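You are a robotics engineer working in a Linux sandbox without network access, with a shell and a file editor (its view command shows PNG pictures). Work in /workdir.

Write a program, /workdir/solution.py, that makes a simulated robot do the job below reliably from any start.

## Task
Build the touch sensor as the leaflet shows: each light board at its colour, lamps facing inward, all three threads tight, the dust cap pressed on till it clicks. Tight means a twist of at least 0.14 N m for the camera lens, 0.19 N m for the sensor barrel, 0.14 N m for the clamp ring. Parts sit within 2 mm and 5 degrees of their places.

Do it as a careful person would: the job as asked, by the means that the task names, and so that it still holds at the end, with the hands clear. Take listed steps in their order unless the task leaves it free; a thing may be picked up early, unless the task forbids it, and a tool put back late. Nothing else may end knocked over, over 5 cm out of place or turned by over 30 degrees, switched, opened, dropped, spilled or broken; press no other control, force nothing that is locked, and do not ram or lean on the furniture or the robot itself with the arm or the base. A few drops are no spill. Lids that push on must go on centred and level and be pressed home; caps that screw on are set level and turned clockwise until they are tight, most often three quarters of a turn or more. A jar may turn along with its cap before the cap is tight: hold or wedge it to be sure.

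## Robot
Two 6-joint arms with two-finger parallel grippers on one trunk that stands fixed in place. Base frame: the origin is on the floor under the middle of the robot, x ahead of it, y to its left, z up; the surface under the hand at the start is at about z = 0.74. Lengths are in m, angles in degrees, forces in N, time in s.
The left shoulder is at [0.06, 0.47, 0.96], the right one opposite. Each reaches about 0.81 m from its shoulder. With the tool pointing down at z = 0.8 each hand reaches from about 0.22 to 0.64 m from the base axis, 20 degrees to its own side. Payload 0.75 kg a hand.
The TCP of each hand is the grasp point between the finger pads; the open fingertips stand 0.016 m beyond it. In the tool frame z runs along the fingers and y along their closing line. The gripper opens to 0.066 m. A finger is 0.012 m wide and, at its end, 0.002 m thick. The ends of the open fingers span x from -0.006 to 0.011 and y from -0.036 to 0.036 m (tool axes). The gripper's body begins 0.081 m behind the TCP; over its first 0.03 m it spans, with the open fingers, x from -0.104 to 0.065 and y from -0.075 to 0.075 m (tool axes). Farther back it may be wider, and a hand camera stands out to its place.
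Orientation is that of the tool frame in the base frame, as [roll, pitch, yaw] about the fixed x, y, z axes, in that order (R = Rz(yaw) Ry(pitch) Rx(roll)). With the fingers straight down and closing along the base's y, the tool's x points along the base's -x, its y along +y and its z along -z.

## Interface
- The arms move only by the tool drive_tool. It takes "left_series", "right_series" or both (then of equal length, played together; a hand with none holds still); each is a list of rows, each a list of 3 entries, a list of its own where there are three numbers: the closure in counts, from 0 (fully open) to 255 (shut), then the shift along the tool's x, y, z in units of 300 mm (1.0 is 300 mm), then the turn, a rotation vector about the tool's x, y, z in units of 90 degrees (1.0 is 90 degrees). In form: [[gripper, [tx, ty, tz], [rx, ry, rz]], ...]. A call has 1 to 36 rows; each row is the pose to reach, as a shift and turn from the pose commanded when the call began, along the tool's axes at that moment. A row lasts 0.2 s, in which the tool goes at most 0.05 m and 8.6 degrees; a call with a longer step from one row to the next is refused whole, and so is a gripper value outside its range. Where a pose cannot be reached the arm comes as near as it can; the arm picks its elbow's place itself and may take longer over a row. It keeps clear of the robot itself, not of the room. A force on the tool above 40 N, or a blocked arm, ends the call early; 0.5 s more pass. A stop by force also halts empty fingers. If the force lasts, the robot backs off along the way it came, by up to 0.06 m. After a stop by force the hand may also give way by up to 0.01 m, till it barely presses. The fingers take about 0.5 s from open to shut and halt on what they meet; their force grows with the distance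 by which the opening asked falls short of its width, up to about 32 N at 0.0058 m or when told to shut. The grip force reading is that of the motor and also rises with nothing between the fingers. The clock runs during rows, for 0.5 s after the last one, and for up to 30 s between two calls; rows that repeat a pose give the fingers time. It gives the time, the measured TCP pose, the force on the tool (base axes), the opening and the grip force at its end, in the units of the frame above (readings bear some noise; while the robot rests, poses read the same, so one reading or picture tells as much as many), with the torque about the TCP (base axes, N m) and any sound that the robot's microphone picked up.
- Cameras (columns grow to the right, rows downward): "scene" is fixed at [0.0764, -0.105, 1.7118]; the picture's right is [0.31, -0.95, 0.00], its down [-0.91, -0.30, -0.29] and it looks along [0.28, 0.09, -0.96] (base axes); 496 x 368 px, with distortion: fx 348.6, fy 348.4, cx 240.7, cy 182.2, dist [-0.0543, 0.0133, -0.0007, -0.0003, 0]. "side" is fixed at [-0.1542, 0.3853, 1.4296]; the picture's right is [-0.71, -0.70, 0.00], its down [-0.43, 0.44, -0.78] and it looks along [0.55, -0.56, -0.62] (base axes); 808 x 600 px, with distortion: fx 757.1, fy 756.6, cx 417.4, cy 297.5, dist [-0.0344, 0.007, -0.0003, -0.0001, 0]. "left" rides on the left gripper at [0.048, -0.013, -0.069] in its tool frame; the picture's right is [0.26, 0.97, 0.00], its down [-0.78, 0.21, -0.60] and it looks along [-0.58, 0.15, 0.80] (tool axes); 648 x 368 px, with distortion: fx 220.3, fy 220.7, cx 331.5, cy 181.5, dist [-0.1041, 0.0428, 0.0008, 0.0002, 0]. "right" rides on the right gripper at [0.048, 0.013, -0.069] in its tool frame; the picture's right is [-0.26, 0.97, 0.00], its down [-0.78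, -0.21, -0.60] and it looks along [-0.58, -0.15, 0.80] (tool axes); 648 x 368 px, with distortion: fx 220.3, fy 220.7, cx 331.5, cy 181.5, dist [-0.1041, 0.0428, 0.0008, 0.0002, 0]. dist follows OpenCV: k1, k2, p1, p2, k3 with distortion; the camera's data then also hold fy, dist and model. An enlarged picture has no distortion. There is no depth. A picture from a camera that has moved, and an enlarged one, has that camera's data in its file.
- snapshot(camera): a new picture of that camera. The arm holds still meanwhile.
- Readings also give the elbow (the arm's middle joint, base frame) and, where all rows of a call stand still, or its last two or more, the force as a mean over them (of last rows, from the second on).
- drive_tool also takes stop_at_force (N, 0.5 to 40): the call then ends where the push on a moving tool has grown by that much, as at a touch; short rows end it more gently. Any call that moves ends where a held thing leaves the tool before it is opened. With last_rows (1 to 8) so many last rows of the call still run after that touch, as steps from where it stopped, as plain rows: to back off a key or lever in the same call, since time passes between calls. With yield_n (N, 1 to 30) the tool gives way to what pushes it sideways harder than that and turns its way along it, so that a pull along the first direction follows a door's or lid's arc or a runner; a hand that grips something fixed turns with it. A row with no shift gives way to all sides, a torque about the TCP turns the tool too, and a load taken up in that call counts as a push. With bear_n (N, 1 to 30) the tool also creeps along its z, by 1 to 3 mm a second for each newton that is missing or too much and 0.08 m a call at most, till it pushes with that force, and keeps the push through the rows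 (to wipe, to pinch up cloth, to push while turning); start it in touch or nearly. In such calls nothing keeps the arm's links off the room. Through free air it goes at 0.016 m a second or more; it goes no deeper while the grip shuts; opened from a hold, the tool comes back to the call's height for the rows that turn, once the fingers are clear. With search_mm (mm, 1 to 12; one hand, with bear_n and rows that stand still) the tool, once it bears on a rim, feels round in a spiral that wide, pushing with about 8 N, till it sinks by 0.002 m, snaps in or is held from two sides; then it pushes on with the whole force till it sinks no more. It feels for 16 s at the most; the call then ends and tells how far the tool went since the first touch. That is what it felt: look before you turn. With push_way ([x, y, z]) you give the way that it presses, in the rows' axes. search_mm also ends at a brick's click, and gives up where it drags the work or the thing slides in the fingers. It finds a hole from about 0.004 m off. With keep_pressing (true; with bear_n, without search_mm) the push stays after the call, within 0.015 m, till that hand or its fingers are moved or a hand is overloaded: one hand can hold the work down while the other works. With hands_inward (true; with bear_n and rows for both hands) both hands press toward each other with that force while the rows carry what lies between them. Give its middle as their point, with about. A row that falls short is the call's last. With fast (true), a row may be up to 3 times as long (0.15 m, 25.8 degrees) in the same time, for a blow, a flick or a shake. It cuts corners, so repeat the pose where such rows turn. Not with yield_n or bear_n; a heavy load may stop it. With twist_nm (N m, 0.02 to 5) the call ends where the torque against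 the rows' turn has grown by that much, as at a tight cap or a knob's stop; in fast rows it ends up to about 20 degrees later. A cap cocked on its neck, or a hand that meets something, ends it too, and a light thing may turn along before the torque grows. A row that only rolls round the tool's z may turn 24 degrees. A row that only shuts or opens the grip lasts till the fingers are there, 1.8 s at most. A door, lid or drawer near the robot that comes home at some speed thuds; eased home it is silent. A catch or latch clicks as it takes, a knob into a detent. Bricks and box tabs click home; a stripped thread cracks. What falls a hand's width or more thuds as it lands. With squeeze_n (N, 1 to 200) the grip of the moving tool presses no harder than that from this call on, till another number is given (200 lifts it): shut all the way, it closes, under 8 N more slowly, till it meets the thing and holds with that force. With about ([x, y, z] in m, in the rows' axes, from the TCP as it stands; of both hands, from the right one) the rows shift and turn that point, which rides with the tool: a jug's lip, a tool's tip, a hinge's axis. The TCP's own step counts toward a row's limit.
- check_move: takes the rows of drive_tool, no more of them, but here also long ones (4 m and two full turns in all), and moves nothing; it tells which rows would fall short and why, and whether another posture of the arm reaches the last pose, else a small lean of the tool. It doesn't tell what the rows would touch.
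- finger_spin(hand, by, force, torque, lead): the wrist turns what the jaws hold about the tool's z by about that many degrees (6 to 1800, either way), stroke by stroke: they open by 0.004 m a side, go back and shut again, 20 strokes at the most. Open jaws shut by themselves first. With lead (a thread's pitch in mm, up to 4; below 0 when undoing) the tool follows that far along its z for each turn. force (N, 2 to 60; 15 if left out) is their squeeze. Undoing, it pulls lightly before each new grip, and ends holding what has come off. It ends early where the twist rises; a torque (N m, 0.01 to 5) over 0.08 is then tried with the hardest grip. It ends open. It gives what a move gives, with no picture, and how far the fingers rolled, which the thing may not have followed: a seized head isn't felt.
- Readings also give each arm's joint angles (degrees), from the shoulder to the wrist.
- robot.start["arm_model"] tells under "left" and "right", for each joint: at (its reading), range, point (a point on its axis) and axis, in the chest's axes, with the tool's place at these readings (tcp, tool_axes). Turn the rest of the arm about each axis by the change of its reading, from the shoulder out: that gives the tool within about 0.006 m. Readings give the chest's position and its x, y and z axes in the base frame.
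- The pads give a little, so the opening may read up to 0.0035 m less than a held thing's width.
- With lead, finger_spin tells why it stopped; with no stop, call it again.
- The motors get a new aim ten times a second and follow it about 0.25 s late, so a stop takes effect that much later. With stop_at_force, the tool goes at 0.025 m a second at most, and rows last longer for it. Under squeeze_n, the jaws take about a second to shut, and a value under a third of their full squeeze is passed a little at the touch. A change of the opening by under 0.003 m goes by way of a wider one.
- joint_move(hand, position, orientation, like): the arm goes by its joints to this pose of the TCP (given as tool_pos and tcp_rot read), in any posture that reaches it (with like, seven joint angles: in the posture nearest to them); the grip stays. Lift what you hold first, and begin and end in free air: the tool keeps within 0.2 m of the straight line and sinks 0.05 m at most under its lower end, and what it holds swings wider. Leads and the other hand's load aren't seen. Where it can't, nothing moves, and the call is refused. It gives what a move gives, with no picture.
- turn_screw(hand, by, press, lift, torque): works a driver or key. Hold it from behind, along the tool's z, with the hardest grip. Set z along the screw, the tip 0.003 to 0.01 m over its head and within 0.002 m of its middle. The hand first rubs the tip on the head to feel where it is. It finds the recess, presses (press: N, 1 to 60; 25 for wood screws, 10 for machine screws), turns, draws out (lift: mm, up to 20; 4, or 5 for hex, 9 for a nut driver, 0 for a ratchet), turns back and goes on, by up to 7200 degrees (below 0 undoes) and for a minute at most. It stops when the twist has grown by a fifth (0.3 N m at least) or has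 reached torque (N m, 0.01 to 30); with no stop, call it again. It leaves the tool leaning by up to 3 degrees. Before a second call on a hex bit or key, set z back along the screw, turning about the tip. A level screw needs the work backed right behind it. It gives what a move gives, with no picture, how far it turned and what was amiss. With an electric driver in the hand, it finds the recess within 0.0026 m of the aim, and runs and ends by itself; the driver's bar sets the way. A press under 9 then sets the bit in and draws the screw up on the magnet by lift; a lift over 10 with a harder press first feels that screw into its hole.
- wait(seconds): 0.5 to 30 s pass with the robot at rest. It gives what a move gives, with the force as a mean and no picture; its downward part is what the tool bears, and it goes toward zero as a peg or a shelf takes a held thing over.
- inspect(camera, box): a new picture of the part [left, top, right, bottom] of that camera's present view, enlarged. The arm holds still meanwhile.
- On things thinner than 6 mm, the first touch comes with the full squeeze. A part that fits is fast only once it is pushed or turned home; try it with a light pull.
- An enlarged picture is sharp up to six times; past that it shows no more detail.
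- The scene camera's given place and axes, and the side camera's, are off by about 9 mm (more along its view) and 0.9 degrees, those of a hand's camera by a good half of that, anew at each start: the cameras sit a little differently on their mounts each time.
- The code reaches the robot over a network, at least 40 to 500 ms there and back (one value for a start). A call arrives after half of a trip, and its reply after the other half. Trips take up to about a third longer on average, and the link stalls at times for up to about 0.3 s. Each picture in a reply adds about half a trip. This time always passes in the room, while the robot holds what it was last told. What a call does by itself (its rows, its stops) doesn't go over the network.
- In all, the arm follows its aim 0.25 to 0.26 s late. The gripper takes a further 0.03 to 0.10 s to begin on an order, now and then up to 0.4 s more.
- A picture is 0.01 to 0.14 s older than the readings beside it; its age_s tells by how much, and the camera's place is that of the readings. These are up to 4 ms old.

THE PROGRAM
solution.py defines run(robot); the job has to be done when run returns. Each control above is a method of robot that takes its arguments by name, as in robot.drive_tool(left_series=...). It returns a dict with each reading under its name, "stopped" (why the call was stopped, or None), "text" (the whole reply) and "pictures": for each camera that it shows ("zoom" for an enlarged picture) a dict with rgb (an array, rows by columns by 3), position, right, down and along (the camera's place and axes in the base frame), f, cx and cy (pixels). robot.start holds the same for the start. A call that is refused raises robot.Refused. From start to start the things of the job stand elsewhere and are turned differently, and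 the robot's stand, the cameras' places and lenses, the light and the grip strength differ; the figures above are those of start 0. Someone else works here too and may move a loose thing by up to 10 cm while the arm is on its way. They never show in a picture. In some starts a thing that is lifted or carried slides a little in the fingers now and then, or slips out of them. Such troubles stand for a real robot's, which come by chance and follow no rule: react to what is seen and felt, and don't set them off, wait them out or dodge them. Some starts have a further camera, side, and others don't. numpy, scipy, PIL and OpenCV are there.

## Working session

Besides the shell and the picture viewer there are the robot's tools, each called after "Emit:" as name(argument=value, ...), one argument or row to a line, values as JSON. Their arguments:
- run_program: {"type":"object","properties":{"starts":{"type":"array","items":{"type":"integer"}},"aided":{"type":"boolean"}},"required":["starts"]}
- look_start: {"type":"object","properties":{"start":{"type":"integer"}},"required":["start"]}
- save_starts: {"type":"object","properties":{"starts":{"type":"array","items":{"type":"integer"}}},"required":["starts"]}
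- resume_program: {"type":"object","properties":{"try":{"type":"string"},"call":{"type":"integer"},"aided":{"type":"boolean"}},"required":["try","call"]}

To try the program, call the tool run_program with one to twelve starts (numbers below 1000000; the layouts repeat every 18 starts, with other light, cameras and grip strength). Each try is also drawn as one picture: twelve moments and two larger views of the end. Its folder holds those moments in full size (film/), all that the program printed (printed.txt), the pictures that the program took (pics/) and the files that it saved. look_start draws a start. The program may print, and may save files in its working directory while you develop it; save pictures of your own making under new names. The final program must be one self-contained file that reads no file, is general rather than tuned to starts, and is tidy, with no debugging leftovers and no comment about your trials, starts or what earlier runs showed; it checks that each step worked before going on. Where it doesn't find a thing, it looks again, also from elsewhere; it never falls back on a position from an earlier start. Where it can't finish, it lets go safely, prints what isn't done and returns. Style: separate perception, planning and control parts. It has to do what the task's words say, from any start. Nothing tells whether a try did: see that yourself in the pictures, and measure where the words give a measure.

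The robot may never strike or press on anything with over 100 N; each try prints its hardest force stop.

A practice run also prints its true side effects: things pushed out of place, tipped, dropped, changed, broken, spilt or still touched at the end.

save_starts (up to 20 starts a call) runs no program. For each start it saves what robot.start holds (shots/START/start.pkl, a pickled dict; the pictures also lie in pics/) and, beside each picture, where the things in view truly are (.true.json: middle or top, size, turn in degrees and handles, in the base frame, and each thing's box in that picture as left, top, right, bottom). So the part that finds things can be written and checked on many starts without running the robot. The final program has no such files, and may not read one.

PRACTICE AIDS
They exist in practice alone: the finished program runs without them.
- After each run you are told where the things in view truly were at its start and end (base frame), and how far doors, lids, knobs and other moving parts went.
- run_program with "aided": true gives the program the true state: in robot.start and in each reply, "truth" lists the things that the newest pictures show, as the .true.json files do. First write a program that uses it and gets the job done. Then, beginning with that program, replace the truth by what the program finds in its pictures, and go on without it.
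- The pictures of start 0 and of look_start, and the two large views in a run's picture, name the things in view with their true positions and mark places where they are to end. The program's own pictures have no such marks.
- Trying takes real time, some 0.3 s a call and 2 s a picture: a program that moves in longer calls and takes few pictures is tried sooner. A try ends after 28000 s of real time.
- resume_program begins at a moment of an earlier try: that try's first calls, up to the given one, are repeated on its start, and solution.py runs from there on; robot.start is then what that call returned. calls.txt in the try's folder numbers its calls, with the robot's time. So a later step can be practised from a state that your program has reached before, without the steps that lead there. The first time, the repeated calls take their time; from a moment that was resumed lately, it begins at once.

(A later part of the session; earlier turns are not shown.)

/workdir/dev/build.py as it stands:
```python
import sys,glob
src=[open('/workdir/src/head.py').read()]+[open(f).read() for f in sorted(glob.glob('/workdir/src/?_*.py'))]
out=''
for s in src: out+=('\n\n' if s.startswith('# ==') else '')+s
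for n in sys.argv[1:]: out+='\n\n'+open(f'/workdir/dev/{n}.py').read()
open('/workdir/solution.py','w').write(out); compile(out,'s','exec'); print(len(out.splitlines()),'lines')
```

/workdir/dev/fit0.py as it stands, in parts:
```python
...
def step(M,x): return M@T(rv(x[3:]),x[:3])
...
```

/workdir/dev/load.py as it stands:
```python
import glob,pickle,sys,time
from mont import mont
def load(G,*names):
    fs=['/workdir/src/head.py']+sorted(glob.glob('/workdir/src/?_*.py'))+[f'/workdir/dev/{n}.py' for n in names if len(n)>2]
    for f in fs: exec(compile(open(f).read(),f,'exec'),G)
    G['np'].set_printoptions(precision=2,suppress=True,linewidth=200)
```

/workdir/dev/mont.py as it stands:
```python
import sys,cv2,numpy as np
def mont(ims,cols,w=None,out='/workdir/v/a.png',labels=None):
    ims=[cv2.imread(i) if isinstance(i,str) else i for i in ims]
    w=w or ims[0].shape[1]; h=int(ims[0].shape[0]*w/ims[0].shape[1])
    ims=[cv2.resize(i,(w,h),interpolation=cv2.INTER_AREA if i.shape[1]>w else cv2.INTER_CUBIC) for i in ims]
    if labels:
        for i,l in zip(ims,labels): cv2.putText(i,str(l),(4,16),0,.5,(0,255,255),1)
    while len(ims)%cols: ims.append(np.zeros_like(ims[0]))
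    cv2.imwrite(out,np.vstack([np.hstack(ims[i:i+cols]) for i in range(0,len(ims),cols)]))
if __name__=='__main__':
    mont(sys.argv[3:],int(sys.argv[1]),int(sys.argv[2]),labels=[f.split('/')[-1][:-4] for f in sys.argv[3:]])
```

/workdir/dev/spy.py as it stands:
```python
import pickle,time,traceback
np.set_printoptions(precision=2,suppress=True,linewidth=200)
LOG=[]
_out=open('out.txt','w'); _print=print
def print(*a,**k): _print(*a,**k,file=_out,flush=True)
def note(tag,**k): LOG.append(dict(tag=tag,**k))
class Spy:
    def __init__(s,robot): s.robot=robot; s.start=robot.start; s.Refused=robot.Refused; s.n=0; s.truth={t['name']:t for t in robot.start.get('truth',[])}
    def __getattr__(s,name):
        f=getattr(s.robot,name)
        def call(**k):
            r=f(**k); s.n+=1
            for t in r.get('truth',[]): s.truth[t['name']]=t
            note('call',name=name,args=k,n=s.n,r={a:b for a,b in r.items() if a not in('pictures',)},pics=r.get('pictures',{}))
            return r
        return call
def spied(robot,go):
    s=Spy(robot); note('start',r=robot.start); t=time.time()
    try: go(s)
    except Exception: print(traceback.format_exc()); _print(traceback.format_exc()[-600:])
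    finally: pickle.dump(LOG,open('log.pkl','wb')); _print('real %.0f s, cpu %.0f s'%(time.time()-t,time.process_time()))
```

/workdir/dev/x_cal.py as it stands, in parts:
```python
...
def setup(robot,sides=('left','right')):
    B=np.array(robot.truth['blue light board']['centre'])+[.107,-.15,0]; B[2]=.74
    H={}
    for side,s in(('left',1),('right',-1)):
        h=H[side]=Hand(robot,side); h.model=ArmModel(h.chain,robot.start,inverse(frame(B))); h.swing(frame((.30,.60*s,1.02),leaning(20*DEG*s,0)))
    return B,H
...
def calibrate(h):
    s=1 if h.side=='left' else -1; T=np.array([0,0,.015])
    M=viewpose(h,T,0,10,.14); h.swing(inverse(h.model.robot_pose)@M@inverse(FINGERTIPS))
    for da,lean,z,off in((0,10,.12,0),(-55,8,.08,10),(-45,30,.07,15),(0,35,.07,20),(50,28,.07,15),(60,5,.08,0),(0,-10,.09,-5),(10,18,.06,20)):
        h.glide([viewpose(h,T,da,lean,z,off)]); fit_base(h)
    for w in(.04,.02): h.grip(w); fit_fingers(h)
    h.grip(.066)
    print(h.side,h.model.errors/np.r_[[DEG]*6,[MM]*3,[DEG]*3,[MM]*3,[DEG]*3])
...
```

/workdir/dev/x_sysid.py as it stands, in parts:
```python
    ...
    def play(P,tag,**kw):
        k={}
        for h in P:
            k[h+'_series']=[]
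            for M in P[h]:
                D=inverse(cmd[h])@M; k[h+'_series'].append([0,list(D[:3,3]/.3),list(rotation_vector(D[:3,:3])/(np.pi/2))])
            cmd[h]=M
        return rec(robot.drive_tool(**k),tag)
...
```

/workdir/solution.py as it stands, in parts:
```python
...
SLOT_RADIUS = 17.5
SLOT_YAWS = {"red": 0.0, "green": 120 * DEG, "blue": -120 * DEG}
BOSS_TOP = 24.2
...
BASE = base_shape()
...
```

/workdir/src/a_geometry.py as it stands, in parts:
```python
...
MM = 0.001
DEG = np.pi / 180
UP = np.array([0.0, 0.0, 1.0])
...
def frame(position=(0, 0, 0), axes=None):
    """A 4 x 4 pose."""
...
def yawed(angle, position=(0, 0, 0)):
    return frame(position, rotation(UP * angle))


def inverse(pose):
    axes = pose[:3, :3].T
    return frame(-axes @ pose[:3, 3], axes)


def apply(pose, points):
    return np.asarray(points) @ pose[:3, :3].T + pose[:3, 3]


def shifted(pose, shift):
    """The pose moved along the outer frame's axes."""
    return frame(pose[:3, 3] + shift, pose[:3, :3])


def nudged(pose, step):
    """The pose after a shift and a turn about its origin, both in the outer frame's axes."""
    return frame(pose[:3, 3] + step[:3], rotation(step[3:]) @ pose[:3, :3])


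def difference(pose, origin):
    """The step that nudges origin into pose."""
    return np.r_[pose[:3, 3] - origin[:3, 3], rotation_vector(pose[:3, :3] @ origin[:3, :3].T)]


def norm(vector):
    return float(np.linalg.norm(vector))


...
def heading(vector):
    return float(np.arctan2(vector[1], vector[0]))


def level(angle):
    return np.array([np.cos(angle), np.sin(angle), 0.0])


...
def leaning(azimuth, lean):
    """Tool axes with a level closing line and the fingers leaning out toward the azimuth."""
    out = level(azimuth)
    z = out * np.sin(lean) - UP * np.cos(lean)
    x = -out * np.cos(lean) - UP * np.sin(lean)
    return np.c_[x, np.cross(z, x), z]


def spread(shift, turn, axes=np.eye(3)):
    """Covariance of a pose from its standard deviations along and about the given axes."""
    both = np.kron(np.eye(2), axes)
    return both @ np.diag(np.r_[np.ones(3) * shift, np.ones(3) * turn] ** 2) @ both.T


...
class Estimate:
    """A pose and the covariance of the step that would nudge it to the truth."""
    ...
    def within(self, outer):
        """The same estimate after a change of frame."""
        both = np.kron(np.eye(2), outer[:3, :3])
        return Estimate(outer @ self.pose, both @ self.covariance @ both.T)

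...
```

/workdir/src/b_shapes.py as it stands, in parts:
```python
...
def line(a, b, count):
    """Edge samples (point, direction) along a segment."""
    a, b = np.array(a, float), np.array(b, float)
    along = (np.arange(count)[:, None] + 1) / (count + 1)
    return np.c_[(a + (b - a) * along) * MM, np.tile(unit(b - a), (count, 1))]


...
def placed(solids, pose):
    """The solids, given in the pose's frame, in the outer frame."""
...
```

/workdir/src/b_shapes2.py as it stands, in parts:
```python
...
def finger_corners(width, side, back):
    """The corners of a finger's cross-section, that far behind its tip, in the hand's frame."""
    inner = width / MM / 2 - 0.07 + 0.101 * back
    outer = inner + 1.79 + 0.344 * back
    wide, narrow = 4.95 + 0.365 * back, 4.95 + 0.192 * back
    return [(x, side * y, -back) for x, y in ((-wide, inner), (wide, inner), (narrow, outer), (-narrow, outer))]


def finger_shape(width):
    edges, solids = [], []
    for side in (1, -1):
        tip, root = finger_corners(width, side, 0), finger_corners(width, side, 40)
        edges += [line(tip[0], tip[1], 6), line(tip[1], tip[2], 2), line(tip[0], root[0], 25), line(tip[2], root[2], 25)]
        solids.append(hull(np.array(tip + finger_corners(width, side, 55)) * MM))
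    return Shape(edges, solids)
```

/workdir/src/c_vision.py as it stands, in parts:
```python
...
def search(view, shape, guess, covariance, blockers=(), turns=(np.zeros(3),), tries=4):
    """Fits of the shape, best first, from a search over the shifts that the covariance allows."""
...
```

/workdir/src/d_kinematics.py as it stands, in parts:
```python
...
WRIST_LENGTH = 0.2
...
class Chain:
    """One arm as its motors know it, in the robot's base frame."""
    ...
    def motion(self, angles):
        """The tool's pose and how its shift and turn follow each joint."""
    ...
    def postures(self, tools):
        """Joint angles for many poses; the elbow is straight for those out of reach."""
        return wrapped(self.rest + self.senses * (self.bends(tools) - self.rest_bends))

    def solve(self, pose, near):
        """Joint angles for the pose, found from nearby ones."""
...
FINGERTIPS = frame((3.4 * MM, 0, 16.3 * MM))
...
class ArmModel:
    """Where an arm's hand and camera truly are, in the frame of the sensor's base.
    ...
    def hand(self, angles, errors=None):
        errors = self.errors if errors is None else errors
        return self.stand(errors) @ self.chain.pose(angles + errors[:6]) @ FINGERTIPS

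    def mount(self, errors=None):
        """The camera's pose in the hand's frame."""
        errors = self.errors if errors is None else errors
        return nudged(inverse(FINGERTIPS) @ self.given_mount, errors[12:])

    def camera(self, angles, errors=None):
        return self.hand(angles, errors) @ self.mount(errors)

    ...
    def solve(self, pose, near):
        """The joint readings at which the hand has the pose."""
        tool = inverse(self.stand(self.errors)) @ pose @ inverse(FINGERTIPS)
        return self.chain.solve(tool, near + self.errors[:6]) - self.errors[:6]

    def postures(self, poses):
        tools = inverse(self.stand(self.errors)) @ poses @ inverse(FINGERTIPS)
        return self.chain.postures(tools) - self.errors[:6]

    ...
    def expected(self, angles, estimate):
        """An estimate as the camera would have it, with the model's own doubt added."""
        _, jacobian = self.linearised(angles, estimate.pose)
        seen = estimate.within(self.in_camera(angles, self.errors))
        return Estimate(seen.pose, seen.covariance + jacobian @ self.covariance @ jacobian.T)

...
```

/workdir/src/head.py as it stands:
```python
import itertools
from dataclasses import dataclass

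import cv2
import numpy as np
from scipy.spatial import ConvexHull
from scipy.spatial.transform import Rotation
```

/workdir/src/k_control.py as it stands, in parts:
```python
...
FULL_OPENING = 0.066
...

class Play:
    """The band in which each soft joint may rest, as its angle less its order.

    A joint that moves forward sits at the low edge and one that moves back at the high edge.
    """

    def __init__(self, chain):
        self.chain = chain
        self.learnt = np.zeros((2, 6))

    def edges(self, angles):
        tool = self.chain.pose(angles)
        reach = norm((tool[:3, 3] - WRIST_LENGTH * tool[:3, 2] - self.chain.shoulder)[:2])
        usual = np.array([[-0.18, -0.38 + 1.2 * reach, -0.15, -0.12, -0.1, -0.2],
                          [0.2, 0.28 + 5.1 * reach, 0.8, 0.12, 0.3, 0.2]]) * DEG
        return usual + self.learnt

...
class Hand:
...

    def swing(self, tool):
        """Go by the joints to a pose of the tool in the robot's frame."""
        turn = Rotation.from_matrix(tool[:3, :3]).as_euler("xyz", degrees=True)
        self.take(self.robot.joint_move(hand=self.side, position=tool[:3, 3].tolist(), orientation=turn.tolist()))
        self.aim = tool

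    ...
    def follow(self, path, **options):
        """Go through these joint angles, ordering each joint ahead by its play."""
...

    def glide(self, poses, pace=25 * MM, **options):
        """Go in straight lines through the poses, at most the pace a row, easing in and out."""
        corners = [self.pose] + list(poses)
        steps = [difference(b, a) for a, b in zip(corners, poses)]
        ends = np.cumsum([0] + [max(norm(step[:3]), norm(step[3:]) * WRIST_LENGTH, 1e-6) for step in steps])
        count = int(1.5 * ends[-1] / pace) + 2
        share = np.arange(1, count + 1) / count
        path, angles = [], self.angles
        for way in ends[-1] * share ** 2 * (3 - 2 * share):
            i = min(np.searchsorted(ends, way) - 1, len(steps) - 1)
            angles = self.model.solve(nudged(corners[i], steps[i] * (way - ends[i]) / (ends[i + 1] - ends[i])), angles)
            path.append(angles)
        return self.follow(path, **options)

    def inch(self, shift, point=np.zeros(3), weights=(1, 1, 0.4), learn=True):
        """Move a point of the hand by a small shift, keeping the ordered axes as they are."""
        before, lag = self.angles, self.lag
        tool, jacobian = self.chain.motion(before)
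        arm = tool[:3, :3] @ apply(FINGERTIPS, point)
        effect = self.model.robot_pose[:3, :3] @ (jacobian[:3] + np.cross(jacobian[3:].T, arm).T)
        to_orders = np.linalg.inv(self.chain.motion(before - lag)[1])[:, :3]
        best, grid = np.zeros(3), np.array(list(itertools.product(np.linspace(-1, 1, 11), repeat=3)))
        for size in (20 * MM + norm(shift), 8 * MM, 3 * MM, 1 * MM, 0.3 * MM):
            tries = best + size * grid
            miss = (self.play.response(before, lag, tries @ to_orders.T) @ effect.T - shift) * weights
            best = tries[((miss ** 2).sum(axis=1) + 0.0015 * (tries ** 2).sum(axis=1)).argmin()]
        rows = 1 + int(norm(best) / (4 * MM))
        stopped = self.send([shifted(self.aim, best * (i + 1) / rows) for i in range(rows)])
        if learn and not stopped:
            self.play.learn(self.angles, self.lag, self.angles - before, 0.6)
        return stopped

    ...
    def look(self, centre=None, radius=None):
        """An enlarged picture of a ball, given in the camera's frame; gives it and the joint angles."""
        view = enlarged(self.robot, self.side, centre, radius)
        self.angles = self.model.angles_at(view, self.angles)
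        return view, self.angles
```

```bash
cd /workdir; cat > src/e_parts.py <<'E'
# ======================================================================
# The parts and their places
# ======================================================================
@dataclass
class Block:
    """An upright box with rounded corners that reaches from the table to its top."""
    pose: np.ndarray
    half: tuple
    radius: float
    top: float

    def distance(self, points):
        flat = np.abs((points[..., :2] - self.pose[:2, 3]) @ self.pose[:2, :2]) - self.half
        beside = np.linalg.norm(np.maximum(flat, 0), axis=-1) + np.minimum(flat.max(axis=-1), 0) - self.radius
        above = points[..., 2] - self.pose[2, 3] - self.top
        return np.hypot(np.maximum(beside, 0), np.maximum(above, 0)) + np.minimum(np.maximum(beside, above), 0)


@dataclass
class Hold:
    """A way to hold a part: the fingers' azimuth, their opening and the height of their lowest corner."""
    azimuth: float
    width: float
    low: float

    def grip(self, lean):
        """The hand's pose in the part's frame."""
        return frame(UP * (self.low + 5 * MM * abs(np.sin(lean))), leaning(self.azimuth, lean))


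@dataclass(eq=False)
class Part:
    """A part: how it looks, the room it takes (mm), how it is held and where it belongs."""
    name: str
    shape: Shape
    bulk: list
    holds: list
    seat: np.ndarray
    mouth: float
    sides: int = 0
    torque: float = 0.0

    def blocks(self, pose):
        return [Block(pose, np.array(half) * MM, radius * MM, top * MM) for *half, radius, top in self.bulk]

    @property
    def height(self):
        return max(top for *_, top in self.bulk) * MM

    @property
    def radius(self):
        return max(np.hypot(x, y) + radius for x, y, radius, _ in self.bulk) * MM

    def turns(self, pose):
        """The poses in which the part looks the same as in this one."""
        count = self.sides or 36
        return np.array([pose @ yawed(2 * np.pi * i / count) for i in range(count)])


def round_part(name, shape, bulk, width, low, seat, mouth, torque=0.0):
    return Part(name, shape, [(0, 0, *step) for step in bulk], [Hold(0, width * MM, low * MM)],
                frame(UP * seat * MM), mouth * MM, torque=torque)


def board_part(colour):
    holds = [Hold(a * DEG, width * MM, low * MM) for a, width, low in
             ((0, 16, 18), (180, 16, 18), (90, 3, 21), (-90, 3, 21))]
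    seat = yawed(SLOT_YAWS[colour]) @ frame(np.array([SLOT_RADIUS, 0, 14]) * MM)
    return Part(colour + " light board", BOARD, [(1.6, 8, 0, 28.8)], holds, seat, BOSS_TOP * MM, sides=1)


PARTS = [
    Part("camera module", MODULE, [(8.9, 8.9, 0, 17.7), (0, 0, 4.7, 22.1)], [Hold(0, 17.8 * MM, 11 * MM)],
         frame(UP * 15 * MM), BOSS_TOP * MM, sides=4),
    round_part("camera lens", LENS, [(8.2, 12)], 16.2, 4, 32.7, 37.1, 0.14),
    round_part("diffuser ring", DIFFUSER, [(13, 11.7)], 26, 3, 32.7, 44.7),
    *(board_part(colour) for colour in SLOT_YAWS),
    round_part("sensor barrel", BARREL, [(28.5, 35.7), (26, 41.6)], 57, 18, 15.1, 44.7, 0.19),
    round_part("clear window", WINDOW, [(23, 11.5)], 46, 5, 50.3, 56.7),
    round_part("gel dome", DOME, [(22.4, 3.1), (17.9, 14), (13, 18.6)], 35.8, 4, 61.8, 61.8),
    round_part("clamp ring", CLAMP, [(29.6, 17.3)], 59, 5, 51, 80, 0.14),
    round_part("dust cap", CAP, [(22, 17.6)], 44, 6, 68, 80),
]
BASE_BLOCKS = [Block(np.eye(4), np.array([48, 51.5]) * MM, 0, 10.1 * MM), Block(np.eye(4), (0, 0), 28.1 * MM, 15.1 * MM),
               Block(np.eye(4), (0, 0), 25 * MM, BOSS_TOP * MM)]
E
cat > src/h_planning.py <<'E'
# ======================================================================
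# Planning
# ======================================================================
LEANS = np.arange(-45, 51, 5) * DEG
FINGER_GAP = 5 * MM
TRAVEL_HEIGHT = 0.11
NO_WAY = 1e3


def hand_balls(width, camera_side):
    """Rows (centre, radius, wanted clearance) of balls that cover the hand."""
    balls = []
    for side, back in itertools.product((1, -1), (0, 4, 9, 16, 26, 40, 58)):
        corners = np.array(finger_corners(width, side, back))
        points = [*corners, corners[:2].mean(axis=0), corners[2:].mean(axis=0)]
        balls += [(*point, 0, 2.5 + back / 10) for point in points]
    balls += [(x, y, -112, 16, 12) for x in (-12, 5) for y in (-60, -30, 0, 30, 60)]
    balls += [(x, side * (width / MM / 2 + 14), -82, 16, 10) for x in (-16, 10) for side in (1, -1)]
    balls += [(52, 13 * camera_side, -99, 14, 12), (-88, -14, -128, 24, 12), (-88, 14, -128, 24, 12),
              (-50, 0, -135, 22, 12), (0, 0, -145, 42, 15), (0, 0, -200, 42, 15)]
    return np.array(balls) * MM


def opening_for(width):
    return min(width + 2 * FINGER_GAP, FULL_OPENING)


def shortfall(value, least, enough):
    """A cost that is nil where the value is enough, 1 at the least allowed and prohibitive below."""
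    return np.maximum((enough - value) / (enough - least), 0) ** 2 + NO_WAY * (value < least)


class Reach:
    """Judges poses of one hand among obstacles."""

    def __init__(self, model, obstacles):
        self.model = model
        self.obstacles = obstacles

    def strain(self, angles):
        """The cost of coming near a joint's end, a straight elbow or a straight wrist."""
        chain = self.model.chain
        room = np.minimum(angles - chain.limits[:, 0], chain.limits[:, 1] - angles) / DEG
        elbow = (angles[:, 2] - chain.rest[2] + chain.rest_bends[2]) / DEG
        return (shortfall(room, np.array([3, 1, 3, 25, 3, 5]), np.array([10, 5, 10, 90, 15, 15])).sum(axis=1)
                + 2 * shortfall(elbow, 15, 38) + 2 * shortfall(angles[:, 4] / DEG, 14, 40))

    def clearance(self, points):
        near = np.reshape(points, (-1, 3))
        low, high = near.min(axis=0), near.max(axis=0)
        clear = points[..., 2]
        for obstacle in self.obstacles:
            if obstacle.distance((low + high) / 2) < norm(high - low) / 2 + 0.06:
                clear = np.minimum(clear, obstacle.distance(points))
        return clear

    def crowding(self, poses, width):
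        balls = hand_balls(width, np.sign(self.model.mount()[1, 3]))
        points = np.einsum("nij,mj->nmi", poses[:, :3, :3], balls[:, :3]) + poses[:, None, :3, 3]
        return 3 * shortfall((self.clearance(points) - balls[:, 3]) / balls[:, 4], 0.15, 1).max(axis=1)

    def cost(self, poses, width):
        poses = np.reshape(poses, (-1, 4, 4))
        cost = self.strain(self.model.postures(poses))
        possible = cost < NO_WAY
        if possible.any():
            cost[possible] += self.crowding(poses[possible], width)
        return cost

    def raised(self, pose, height):
        """The pose at that height, drawn in toward the shoulder till the elbow is well bent."""
        pose = shifted(pose, UP * max(height - pose[2, 3], 0))
        wrist = apply(pose @ inverse(FINGERTIPS), -UP * WRIST_LENGTH) - self.model.shoulder
        spare = norm(wrist[:2]) - np.sqrt(max((0.97 * sum(self.model.chain.links)) ** 2 - wrist[2] ** 2, 0.01))
        return shifted(pose, -max(spare, 0) * level(heading(wrist)))

    def route(self, start, goal, width, hanging):
        """Joint angles that lead up from a pose, across and down to the goal."""
        for height in TRAVEL_HEIGHT + hanging + np.arange(8) * 0.025:
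            ends = self.model.postures(np.array([start, self.raised(start, height), self.raised(goal, height), goal]))
            path = np.linspace(ends[1], ends[2], 12)
            poses = np.array([shifted(self.model.hand(angles), -UP * (hanging + 0.012)) for angles in path])
            if self.crowding(poses, width).max() == 0:
                break
        return ends


@dataclass
class Transfer:
    """How one hand is to take a part and put it down."""
    side: str
    hold: Hold
    grip: np.ndarray
    pick: np.ndarray
    place: np.ndarray
    cost: float


def stroke_costs(costs, span):
    """For each turn of a round part, the worst cost over a clockwise stroke of that many steps."""
    return np.max([np.roll(costs, step) for step in range(span + 1)], axis=0)


def best_transfer(reaches, part, start, goal):
    """The cheapest way to take the part from one pose to another with one hand."""
    best = None
    for (side, reach), hold, lean in itertools.product(reaches.items(), part.holds, LEANS):
        grip, width = hold.grip(lean), opening_for(hold.width)
        picks, places = part.turns(start) @ grip, part.turns(goal) @ grip
        at_pick, at_place = reach.cost(picks, width), reach.cost(places, width)
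        if part.torque:
            at_place = stroke_costs(at_place, 7)
        if not part.sides:
            at_place = at_place + 0.1 * np.abs(reach.model.postures(places)[:, 3])
            at_pick = at_pick + 0.1 * np.abs(reach.model.postures(picks)[:, 3])
        cost = at_pick.min() + at_place.min() + (lean / (45 * DEG)) ** 2 + 0.5 * (lean < 0)
        if best is None or cost < best.cost:
            best = Transfer(side, hold, grip, picks[at_pick.argmin()], places[at_place.argmin()], cost)
    return best
E
cat > /tmp/t.py <<'E'
import sys; sys.path.insert(0,'/workdir/dev')
from load import *; load(globals()); import json
def world(n):
    s=pickle.load(open(f'shots/{n}/start.pkl','rb')); T={}
    for f in glob.glob(f'shots/{n}/pics/*.true.json'):
        J=json.load(open(f)); J=J['things'] if isinstance(J,dict) else J
        for t in J: T[t['name']]=t
    return s,T
for n in range(18):
    s,T=world(n)
    if 'blue light board' not in T: print(n,'no blue'); continue
    B=np.array(T['blue light board']['centre'])+[.107,-.15,0]; B[2]=.74
    M={side:ArmModel(Chain(s,side),s,inverse(frame(B))) for side in('left','right')}
    P={p:yawed(T[p.name]['yaw']*DEG if p.sides==4 else 0,np.r_[(np.array(T[p.name]['centre'])-B)[:2],T[p.name]['foot_top_z'][0]-.74]) for p in PARTS if p.name in T}
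    out=[]; t=time.time()
    for p in PARTS:
        if p not in P: out.append('   missing   '); P[p]=p.seat; continue
        O=BASE_BLOCKS+[Block(frame((-.107,.15,0)),(.02,.068),0,.017),Block(frame((.074,.255,0)),(0,0),.04,.072)]+[b for k,v in P.items() if k is not p for b in k.blocks(v)]
        goal=shifted(p.seat,UP*(.004 if 'board' in p.name or 'window' in p.name else 0))
        r=best_transfer({k:Reach(m,O) for k,m in M.items()},p,P[p],goal); P[p]=p.seat
        out.append('%s%4.0f%s %5.1f '%(r.side[0],np.arcsin(-r.grip[2,0])/DEG,'f' if r.hold.width<.005 else ' ',min(r.cost,99)))
    print('%2d'%n,''.join(out),'%.1f'%(time.time()-t))
E
python3 /tmp/t.py
```

```text
 0 l  40    2.2 r  15    0.1 r  10    0.1 r  20    0.8 l  25    0.3 l -25f  99.0 l  35    1.8 r -25    1.7 r  10    0.1 r  15    0.1 r  10    0.1  2.7
 1 r   0    1.3 r   5    0.1 r  30    0.6 r   0    0.0 l  30    0.4 r  10    0.4 r  10    0.1 r   0    0.0 r   0    0.0 r   0    0.0 r   0    0.0  3.1
 2 l  15    1.4 r  15    0.1 l  25    3.7 l  20    0.6 l  10    0.0 l  25    1.5 l  15    0.1 l  10    0.1 r  10    0.1 l  15    0.1 r  15    0.1  2.8
 3 l  15    1.4 l  15    0.1 r  20    0.2 l  20    0.6 l  10    0.0 l  25    1.5 l  15    0.1 r  10    0.1 r  10    0.1 r  15    0.1 r  15    0.1  2.5
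 4 l  40    3.0 l  35    0.9 l  30    0.5 l  50    3.1 l  25    0.3 l   5f  99.0 l  35    0.9 r  30    0.5 r  30    0.5 r  35    1.0 r  30    0.5  1.6
 5 r  20    1.5 l  15    0.1 l  10    0.1 l  20    0.6 l  10    0.0 l  25    1.5 l  15    0.1 l  10    0.1 r  10    0.1 l  15    0.1 r  10    0.1  2.6
 6 l  25    1.7 l  25    0.4 l  20    0.2 l  30    1.5 l  15    0.2 l -45f  99.0 l  25    0.4 l  20    0.2 r  40    1.0 r -45   99.0 r  40    1.0  1.7
 7 l  15    1.4 l  15    0.1 l  10    0.1 l  20    0.6 l  10    0.0 l  25    1.5 r  15    0.1 l  10    0.1 r  10    0.1 r  15    0.1 r  15    0.2  2.6
 8 r  25    1.7 r  25    0.4 r  30    0.7 l  30    1.5 l  15    0.1 l   5f  99.0 r  25    0.4 r  20    0.2 r  20    0.2 l  25    0.4 r  20    0.2  2.0
 9 l   0    1.3 l   0    0.0 r  35    0.7 l   0    0.0 l   5    0.0 l   0    0.0 l   0    0.0 l   0    0.0 l  15    0.2 l   0    0.0 l  30    0.5  2.7
10 l  25    1.8 l  25    0.5 l  20    0.2 l  30    1.5 l  15    0.2 l -45f  99.0 l  25    0.4 l  20    0.2 r  40    1.0 l  25    0.5 r  40    1.0  1.6
11 l   0    1.3 l  25    0.6 l   0    0.0 l   5    0.0 l   0    0.0 l   0    0.0 l   0    0.0 l  15    0.2 r  20    0.3 l  20    0.2 r  25    0.3  2.4
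12 r  15    1.4 r  15    0.1 r  10    0.1 l  20    0.6 l  10    0.0 l  25    1.5 l  15    0.1 r  10    0.1 r  10    0.1 r  15    0.1 r  15    0.1  2.6
13 l  15    1.4 r  15    0.1 r  10    0.1 l  20    0.6 l  10    0.0 l  25    1.5 l  15    0.1 l -30    2.2 r  10    0.1 r  15    0.1 r  15    0.1  2.7
14 l  30    1.7 l   0    0.0 l   0    0.0 l   5    0.0 l   0    0.0 l   0    0.0 l   5    0.0 l   0    0.0 r  40    1.1 l  35    1.9 l -15    0.9  2.0
15 r  15    1.4 l  15    0.1 r  10    0.1 l  20    0.6 l  10    0.0 l  25    1.5 l  15    0.1 r  10    0.1 r  10    0.1 l  15    0.1 r  15    0.1  2.6
16 r  15    1.4 r  15    0.1 r  10    0.1 l  20    0.6 l  10    0.0 l  25    1.5 l  15    0.1 r  10    0.1 l  10    0.1 r  15    0.1 r  15    0.1  2.5
17 r  15    1.4 r  15    0.1 l  10    0.1 l  20    0.6 l  10    0.0 l  25    1.5 l  15    0.1 l  10    0.1 r  10    0.1 r  15    0.1 r  15    0.1  2.4
```

```bash
cd /workdir; python3 - <<'E'
s=open('src/k_control.py').read()
old=s[s.index("    def glide(self"):s.index("    def inch(self")]
new='''    def line(self, poses, pace):
        """Joint angles along straight lines through the poses, at most the pace a row, easing in and out."""
        corners = [self.pose] + list(poses)
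        steps = [difference(b, a) for a, b in zip(corners, poses)]
        ends = np.cumsum([0] + [max(norm(step[:3]), norm(step[3:]) * WRIST_LENGTH, 1e-6) for step in steps])
        path, angles = [], self.angles
        for way in ends[-1] * eased(int(1.5 * ends[-1] / pace) + 2):
            i = min(np.searchsorted(ends, way) - 1, len(steps) - 1)
            angles = self.model.solve(nudged(corners[i], steps[i] * (way - ends[i]) / (ends[i + 1] - ends[i])), angles)
            path.append(angles)
        return path

    def glide(self, poses, pace=15 * MM, **options):
        return self.follow(self.line(poses, pace), **options)

    def sweep(self, postures):
        """Go by the joints through these postures."""
        corners = np.array([self.angles, *postures])
        ends = np.cumsum([0, *(np.abs(np.diff(corners, axis=0)) / JOINT_PACE).max(axis=1) + 1e-6])
        ways = ends[-1] * eased(int(1.5 * ends[-1]) + 2)
        return self.follow(list(np.transpose([np.interp(ways, ends, joint) for joint in corners.T])))

'''
s=s.replace(old,new)
s=s.replace('''

class Play:''','''JOINT_PACE = np.array([4, 4, 7, 8, 7, 9]) * DEG


def eased(count):
    """Shares of a way that begin and end slowly."""
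    share = np.arange(1, count + 1) / count
    return share ** 2 * (3 - 2 * share)


class Play:''',1)
s=s.replace('''    def swing(self''','''    @property
    def press(self):
        """How far the orders lie beyond what the joints' play explains, as a shift of the hand."""
        lag = self.lag
        excess = np.clip(lag, *self.play.edges(self.angles)) - lag
        return self.model.robot_pose[:3, :3] @ self.chain.motion(self.angles)[1][:3] @ excess

    def swing(self''')
open('src/k_control.py','w').write(s)
s=open('dev/spy.py').read()
s=s.replace("class Spy:","""def keep(robot,name,state):
    pickle.dump((robot.n,robot.start,robot.truth,state),open('keep_%s.pkl'%name.replace(' ','_'),'wb')); print('KEEP',name,'call',robot.n)
SPY=[]
def _spy(): return SPY[0]
def restore(robot,path):
    n,start,truth,state=pickle.load(open(path,'rb')); now=robot.start; robot.n=n; robot.start=start; robot.truth=truth; LOG[0]['r']=start; return state
import copyreg,sys,types
if __name__ not in sys.modules or getattr(sys.modules[__name__],'Hand',None) is not Hand:
    _m=types.ModuleType(__name__); _m.__dict__.update(globals()); sys.modules[__name__]=_m
class Spy:
    def __reduce__(s): return (_spy,())""")
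s=s.replace("s=Spy(robot);","s=Spy(robot); SPY.append(s); sys.modules[__name__].__dict__.update(globals());")
open('dev/spy.py','w').write(s)
E
cat > dev/x_phys.py <<'E'
BY={p.name.split()[-1] if 'board' not in p.name and 'ring' not in p.name else p.name.split()[0]:p for p in PARTS}
def f1(a): return np.array2string(np.asarray(a),precision=1,separator=' ')
def dm(d): return f1(np.asarray(d)[:3]/MM)+f1(np.asarray(d)[3:]/DEG)
class Job:
    def __init__(s,robot):
        s.robot=robot; s.B,s.H=setup(robot); s.at={}; s.cal=set(); s.active=None
        for k,p in BY.items():
            t=robot.truth.get(p.name)
            if t is None: print('no truth',k); continue
            s.at[k]=yawed(t['yaw']*DEG if p.sides==4 else 0,np.r_[(np.array(t['centre'])-s.B)[:2]+[.001,0],t['foot_top_z'][0]-.74])
    def obstacles(s,but=None):
        return BASE_BLOCKS+[Block(frame((-.107,.15,0)),(.02,.068),0,.017),Block(frame((.074,.255,0)),(0,0),.04,.072),Block(frame((.25,0,0)),(.09,.3),0,.08),Block(frame((.28,0,0)),(.08,.3),0,.26)]+[b for k,v in s.at.items() if k!=but for b in BY[k].blocks(v)]
    def use(s,side):
        if s.active not in(None,side): s.park(s.H[s.active])
        s.active=side
        if side not in s.cal: s.cal.add(side); calibrate(s.H[side])
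        return s.H[side]
    def park(s,h):
        sg=1 if h.side=='left' else -1
        s.travel(h,h.model.robot_pose@frame((.30,.60*sg,1.02),leaning(20*DEG*sg,0))@FINGERTIPS); s.active=None
    def travel(s,h,goal,hanging=0):
        ends=Reach(h.model,s.obstacles()).route(h.pose,goal,h.width,hanging)
        st=h.sweep([ends[1],ends[2],h.model.solve(goal,ends[3])]); print(' travel',st,dm(difference(h.pose,goal)),f1(h.angles/DEG))
    def blockers(s,h,q,but=None):
        C=inverse(h.model.camera(q)); bl=placed(finger_shape(h.width).solids,inverse(h.model.mount()))
        bl+=placed(BASE.solids,C)+placed(RACK.solids,C@frame((-.106,.15,0)))
        for k,v in s.at.items():
            if k!=but and norm(v[:3,3]-h.pose[:3,3])<.12: bl+=placed(BY[k].shape.solids,C@v)
        return bl
    def locate(s,h,k,sig=2.5):
        p=BY[k]; est=Estimate(s.at[k],spread(np.array([sig,sig,.8])*MM,np.array([.4,.4,3])*DEG*(1 if p.sides!=1 else np.array([4,8,1]))))
        c=apply(inverse(h.model.camera(h.angles))@est.pose,UP*p.height/2); v,q=h.look(c,np.hypot(p.radius,p.height/2)+3*sig*MM)
        e=h.model.expected(q,est); bl=s.blockers(h,q,k); f=search(v,p.shape,e.pose,e.covariance,bl)[0]; W=h.model.camera(q)@f.pose
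        note('fit',k=k,pose=f.pose,bl=bl,n=s.robot.n,kind='world')
        print(' locate',k,'%.2f'%f.support,f.count,dm(difference(W,s.at[k])),'at',dm(difference(W,np.eye(4))))
        if f.support>.45: s.at[k]=W
        return f.support
    def inhand(s,h,k,held,sig=1):
        p=BY[k]; est=Estimate(held,spread(np.array([1.2,.4,1.2])*MM*sig,np.array([1.5,3,1.5])*DEG*sig))
        c=apply(inverse(h.model.mount())@held,UP*p.height/2); v,q=h.look(c,np.hypot(p.radius,p.height/2)+4*MM)
        e=h.model.expected(None,est); bl=s.blockers(h,q,k); f=search(v,p.shape,e.pose,e.covariance,bl)[0]; W=h.model.mount()@f.pose
        note('fit',k=k,pose=f.pose,bl=bl,n=s.robot.n,kind='held')
        print(' inhand',k,'%.2f'%f.support,f.count,dm(difference(W,held)),'sd',dm(np.sqrt(np.diag(f.within(h.model.mount()).covariance))*10),'w %.1f'%(h.width/MM))
        return W if f.support>.4 else held
    def settle(s,h,goal,tol=.8,n=5):
        for i in range(n):
            d=difference(goal,h.pose)
            if norm(d[:2])<tol*MM and abs(d[2])<1.5*tol*MM: break
            h.inch(d[:3])
        print(' settle',i,dm(difference(h.pose,goal)))
    def pick(s,k,lift=0,sides=('left','right')):
        p=BY[k]; T=best_transfer({a:Reach(s.H[a].model,s.obstacles(k)) for a in sides},p,s.at[k],shifted(p.seat,UP*lift*MM))
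        print('PICK',k,T.side,'lean %.0f cost %.1f'%(np.arcsin(-T.grip[2,0])/DEG,T.cost),T.hold)
        h=s.use(T.side); up=UP*(p.height-T.hold.low+.018); h.closure=0
        s.travel(h,shifted(T.pick,up)); rel=inverse(s.at[k])@T.pick; s.locate(h,k,3.5); s.locate(h,k,1)
        P=s.at[k]; P=yawed(heading(P[:3,0]),P[:3,3]) if p.sides!=1 else P; goal=P@rel
        h.grip(opening_for(T.hold.width)); h.glide([shifted(goal,up*.7),shifted(goal,UP*.003)],pace=.008); s.settle(h,goal)
        held=inverse(h.pose)@P; h.grip(0); r=h.reading; print(' grip %.1f %.1f'%(h.width/MM,r[h.side+'_gripper_force']),dm(difference(inverse(h.pose)@P,held)))
        held=inverse(h.pose)@P; held[1,3]-=apply(held,UP*T.hold.low)[1]
        h.glide([shifted(h.pose,UP*.035)],pace=.008); del s.at[k]
        held=s.inhand(h,k,held); s.T,s.held,s.k,s.rel=T,held,k,rel
        return h
    def aim(s,h,z):
        """hand pose that has the held part upright on its seat's axis with its foot at z"""
        p=BY[s.k]; want=s.T.place@s.held
        if p.sides: P=min(p.turns(p.seat),key=lambda t:norm(difference(t,want)[3:]))
        else: P=yawed(heading(want[:3,0]),p.seat[:3,3])
        P=P.copy(); P[2,3]=z; return P@inverse(s.held),P
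    def hover(s,h,above=10):
        p=BY[s.k]; s.travel(h,s.aim(h,p.mouth+(above+12)*MM)[0],p.height); h.glide([s.aim(h,p.mouth+above*MM)[0]],pace=.006)
        s.held=s.inhand(h,s.k,s.held,.6)
    def lower(s,h,floor,limit=9,step=1.2,n=40,tol=.4):
        p=BY[s.k]; G,P=s.aim(h,p.mouth+4*MM); h.glide([G],pace=.004)
        for i in range(n):
            d=difference(h.pose@s.held,P); z=(h.pose@s.held)[2,3]; pr=h.press/MM
            print('  z %.1f'%(z/MM),dm(d*[1,1,0,1,1,1]),'press',f1(pr),'F',f1(h.reading[h.side+'_wrist_force']))
            if z<floor*MM or pr[2]<-limit: break
            dz=-step*MM if norm(d[:2])<tol*MM or z>p.mouth+2*MM or z<p.mouth+.3*MM else 0
            h.inch(np.r_[-d[:2],dz if pr[2]>-2 else -2.5*MM],s.held[:3,3],learn=z>p.mouth+.5*MM)
    def release(s,h):
        p=BY[s.k]; s.at[s.k]=h.pose@s.held; print(' release at',dm(difference(s.at[s.k],p.seat)))
        h.grip(opening_for(s.T.hold.width)); print(' opened',dm(difference(h.pose@s.held,p.seat)))
        h.glide([shifted(h.pose,UP*(p.height-s.T.hold.low+.015))],pace=.008); h.grip(.066)
    def truth(s,h,k):
        h.look(); t=s.robot.truth[BY[k].name]; print(' truth',k,f1((np.array(t['centre'])-s.B)/MM),f1((np.array(t['foot_top_z'])-.74)/MM),t['yaw'],t.get('tilt'))
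E
cat > dev/x_1.py <<'E'
def go(robot):
    J=Job(robot); J.use('left'); J.use('right'); keep(robot,'cal',J)
    h=J.pick('module'); J.hover(h); keep(robot,'mod',J); J.lower(h,10); J.inhand(h,'module',J.held); J.release(h); J.locate(h,'module',1); J.truth(h,'module'); keep(robot,'moddone',J)
    h=J.pick('lens'); J.hover(h); keep(robot,'lens',J); J.lower(h,25); J.inhand(h,'lens',J.held); keep(robot,'lenson',J)
E
python3 dev/build.py spy x_cal x_phys x_1
```

```text
1222 lines
```

Emit:
run_program(
  starts=[2,8],
  aided=true,
)

```text
start 2: the program crashed; ended at 0 s after 0 calls; force stops 0; side effects: none; picture: runs/013_start2/film.png
truly, at the start (base frame, m): camera module middle [0.535, 0.13, 0.751], turned 159.0 degrees; diffuser ring middle [0.509, 0.004, 0.746], turned -34.0 degrees; red light board middle [0.342, 0.102, 0.76], turned -90.0 degrees; green light board middle [0.342, 0.198, 0.76], turned -90.0 degrees; blue light board middle [0.342, 0.15, 0.76], turned -90.0 degrees; clear window middle [0.469, 0.089, 0.746], turned 138.0 degrees; gel dome middle [0.35, -0.166, 0.749], turned -79.0 degrees; camera lens middle [0.357, -0.246, 0.746], turned 56.0 degrees; sensor barrel middle [0.415, 0.283, 0.761], turned 161.0 degrees; clamp ring middle [0.343, -0.08, 0.749], turned 136.0 degrees; dust cap middle [0.441, -0.187, 0.749], turned 31.0 degrees; tennis ball middle [0.523, 0.255, 0.777], turned -90.0 degrees; orange plug middle [0.444, 0.358, 0.746], turned -90.0 degrees; orange lead middle [0.346, 0.4, 0.743]; orange plug middle [0.444, 0.442, 0.746], turned -90.0 degrees
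truly, at the end (base frame, m): camera module middle [0.535, 0.13, 0.751], turned 159.0 degrees; diffuser ring middle [0.509, 0.004, 0.746], turned -34.0 degrees; red light board middle [0.342, 0.102, 0.76], turned -90.0 degrees; green light board middle [0.342, 0.198, 0.76], turned -90.0 degrees; blue light board middle [0.342, 0.15, 0.76], turned -90.0 degrees; clear window middle [0.469, 0.089, 0.746], turned 138.0 degrees; gel dome middle [0.35, -0.166, 0.749], turned -79.0 degrees; camera lens middle [0.357, -0.246, 0.746], turned 56.0 degrees; sensor barrel middle [0.415, 0.283, 0.761], turned 161.0 degrees; clamp ring middle [0.343, -0.08, 0.749], turned 136.0 degrees; dust cap middle [0.441, -0.187, 0.749], turned 31.0 degrees; tennis ball middle [0.523, 0.255, 0.777], turned -90.0 degrees; orange plug middle [0.444, 0.358, 0.746], turned -90.0 degrees; orange lead middle [0.346, 0.4, 0.743]; orange plug middle [0.444, 0.442, 0.746], turned -90.0 degrees
Traceback (most recent call last):
  File "solution.py", line 1091, in run
    def run(robot): spied(robot,go)
                    ~~~~~^^^^^^^^^^
  File "solution.py", line 1085, in spied
    s=Spy(robot); SPY.append(s); sys.modules[__name__].__dict__.update(globals()); note('start',r=robot.start); t=time.time()
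                                 ~~~~~~~~~~~^^^^^^^^^^
KeyError: '<run_path>'

start 8: the program crashed; ended at 0 s after 0 calls; force stops 0; side effects: none; picture: runs/013_start8/film.png
truly, at the start (base frame, m): camera module middle [0.35, -0.057, 0.751], turned 165.0 degrees; diffuser ring middle [0.586, -0.026, 0.746], turned 165.0 degrees; red light board middle [0.392, 0.102, 0.76], turned -90.0 degrees; green light board middle [0.392, 0.198, 0.76], turned -90.0 degrees; blue light board middle [0.392, 0.15, 0.76], turned -90.0 degrees; clear window middle [0.383, 0.044, 0.746], turned -87.0 degrees; gel dome middle [0.369, -0.238, 0.749], turned 180.0 degrees; camera lens middle [0.474, -0.229, 0.746], turned -177.0 degrees; sensor barrel middle [0.406, -0.152, 0.761], turned -76.0 degrees; clamp ring middle [0.55, 0.099, 0.749], turned -60.0 degrees; dust cap middle [0.521, -0.161, 0.749], turned 170.0 degrees; tennis ball middle [0.573, 0.255, 0.777], turned -90.0 degrees; orange plug middle [0.494, 0.358, 0.746], turned -90.0 degrees; orange lead middle [0.396, 0.4, 0.743]; orange plug middle [0.494, 0.442, 0.746], turned -90.0 degrees
truly, at the end (base frame, m): camera module middle [0.35, -0.057, 0.751], turned 165.0 degrees; diffuser ring middle [0.586, -0.026, 0.746], turned 165.0 degrees; red light board middle [0.392, 0.102, 0.76], turned -90.0 degrees; green light board middle [0.392, 0.198, 0.76], turned -90.0 degrees; blue light board middle [0.392, 0.15, 0.76], turned -90.0 degrees; clear window middle [0.383, 0.044, 0.746], turned -87.0 degrees; gel dome middle [0.369, -0.238, 0.749], turned 180.0 degrees; camera lens middle [0.474, -0.229, 0.746], turned -177.0 degrees; sensor barrel middle [0.406, -0.152, 0.761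], turned -76.0 degrees; clamp ring middle [0.55, 0.099, 0.749], turned -60.0 degrees; dust cap middle [0.521, -0.161, 0.749], turned 170.0 degrees; tennis ball middle [0.573, 0.255, 0.777], turned -90.0 degrees; orange plug middle [0.494, 0.358, 0.746], turned -90.0 degrees; orange lead middle [0.396, 0.4, 0.743]; orange plug middle [0.494, 0.442, 0.746], turned -90.0 degrees
Traceback (most recent call last):
  File "solution.py", line 1091, in run
    def run(robot): spied(robot,go)
                    ~~~~~^^^^^^^^^^
  File "solution.py", line 1085, in spied
    s=Spy(robot); SPY.append(s); sys.modules[__name__].__dict__.update(globals()); note('start',r=robot.start); t=time.time()
                                 ~~~~~~~~~~~^^^^^^^^^^
KeyError: '<run_path>'
```

```bash
cd /workdir; python3 - <<'E'
s=open('dev/spy.py').read()
a=s.index("if __name__ not in sys.modules"); b=s.index("class Spy:")
s=s[:a]+s[b:]
s=s.replace("sys.modules[__name__].__dict__.update(globals());","_m=sys.modules[__name__]=types.ModuleType(__name__); _m.__dict__.update(globals());")
open('dev/spy.py','w').write(s)
E
python3 dev/build.py spy x_cal x_phys x_1
```

```text
1220 lines
```

Emit:
run_program(
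  starts=[2,8],
  aided=true,
)

```text
start 2: the program ran to its end; ended at 224 s after 168 calls; force stops 0; side effects: ts lens is still touched; picture: runs/014_start2/film.png
truly, at the start (base frame, m): camera module middle [0.535, 0.13, 0.751], turned 159.0 degrees; diffuser ring middle [0.509, 0.004, 0.746], turned -34.0 degrees; red light board middle [0.342, 0.102, 0.76], turned -90.0 degrees; green light board middle [0.342, 0.198, 0.76], turned -90.0 degrees; blue light board middle [0.342, 0.15, 0.76], turned -90.0 degrees; clear window middle [0.469, 0.089, 0.746], turned 138.0 degrees; gel dome middle [0.35, -0.166, 0.749], turned -79.0 degrees; camera lens middle [0.357, -0.246, 0.746], turned 56.0 degrees; sensor barrel middle [0.415, 0.283, 0.761], turned 161.0 degrees; clamp ring middle [0.343, -0.08, 0.749], turned 136.0 degrees; dust cap middle [0.441, -0.187, 0.749], turned 31.0 degrees; tennis ball middle [0.523, 0.255, 0.777], turned -90.0 degrees; orange plug middle [0.444, 0.358, 0.746], turned -90.0 degrees; orange lead middle [0.346, 0.4, 0.743]; orange plug middle [0.444, 0.442, 0.746], turned -90.0 degrees
truly, at the end (base frame, m): camera module middle [0.449, 0.001, 0.769], turned -180.0 degrees; diffuser ring middle [0.509, 0.004, 0.746], turned -34.0 degrees; red light board middle [0.342, 0.102, 0.76], turned -90.0 degrees; green light board middle [0.342, 0.198, 0.76], turned -90.0 degrees; blue light board middle [0.342, 0.15, 0.76], turned -90.0 degrees; clear window middle [0.469, 0.089, 0.746], turned 138.0 degrees; gel dome middle [0.35, -0.166, 0.749], turned -79.0 degrees; camera lens middle [0.449, 0.001, 0.785], turned -115.0 degrees; sensor barrel middle [0.415, 0.283, 0.761], turned 161.0 degrees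; clamp ring middle [0.343, -0.08, 0.749], turned 136.0 degrees; dust cap middle [0.441, -0.187, 0.749], turned 31.0 degrees; sensor leaflet middle [0.714, 0.001, 0.873], turned -76.0 degrees; tennis ball middle [0.523, 0.255, 0.777], turned -90.0 degrees; green lead middle [0.346, 0.543, 0.743]; green plug middle [0.445, 0.585, 0.747], turned -90.0 degrees; white plug middle [0.444, 0.645, 0.746], turned -90.0 degrees
real 268 s, cpu 5 s

start 8: the program ran to its end; ended at 247 s after 168 calls; force stops 0; side effects: ts lens is still touched; picture: runs/014_start8/film.png
truly, at the start (base frame, m): camera module middle [0.35, -0.057, 0.751], turned 165.0 degrees; diffuser ring middle [0.586, -0.026, 0.746], turned 165.0 degrees; red light board middle [0.392, 0.102, 0.76], turned -90.0 degrees; green light board middle [0.392, 0.198, 0.76], turned -90.0 degrees; blue light board middle [0.392, 0.15, 0.76], turned -90.0 degrees; clear window middle [0.383, 0.044, 0.746], turned -87.0 degrees; gel dome middle [0.369, -0.238, 0.749], turned 180.0 degrees; camera lens middle [0.474, -0.229, 0.746], turned -177.0 degrees; sensor barrel middle [0.406, -0.152, 0.761], turned -76.0 degrees; clamp ring middle [0.55, 0.099, 0.749], turned -60.0 degrees; dust cap middle [0.521, -0.161, 0.749], turned 170.0 degrees; tennis ball middle [0.573, 0.255, 0.777], turned -90.0 degrees; orange plug middle [0.494, 0.358, 0.746], turned -90.0 degrees; orange lead middle [0.396, 0.4, 0.743]; orange plug middle [0.494, 0.442, 0.746], turned -90.0 degrees
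truly, at the end (base frame, m): camera module middle [0.498, 0.0, 0.771], turned -180.0 degrees; diffuser ring middle [0.586, -0.026, 0.746], turned 165.0 degrees; red light board middle [0.392, 0.102, 0.76], turned -90.0 degrees; green light board middle [0.392, 0.198, 0.76], turned -90.0 degrees; blue light board middle [0.392, 0.15, 0.76], turned -90.0 degrees; clear window middle [0.383, 0.044, 0.746], turned -87.0 degrees; gel dome middle [0.369, -0.238, 0.749], turned 180.0 degrees; camera lens middle [0.497, 0.0, 0.787], turned 84.0 degrees; sensor barrel middle [0.406, -0.152, 0.761], turned -76.0 degrees; clamp ring middle [0.55, 0.099, 0.749], turned -60.0 degrees; dust cap middle [0.521, -0.161, 0.749], turned 170.0 degrees; sensor leaflet middle [0.766, 0.021, 0.873], turned -90.0 degrees; tennis ball middle [0.573, 0.255, 0.777], turned -90.0 degrees; green lead middle [0.396, 0.543, 0.743]; green plug middle [0.495, 0.585, 0.747], turned -90.0 degrees; white plug middle [0.494, 0.645, 0.746], turned -90.0 degrees
real 286 s, cpu 5 s
```

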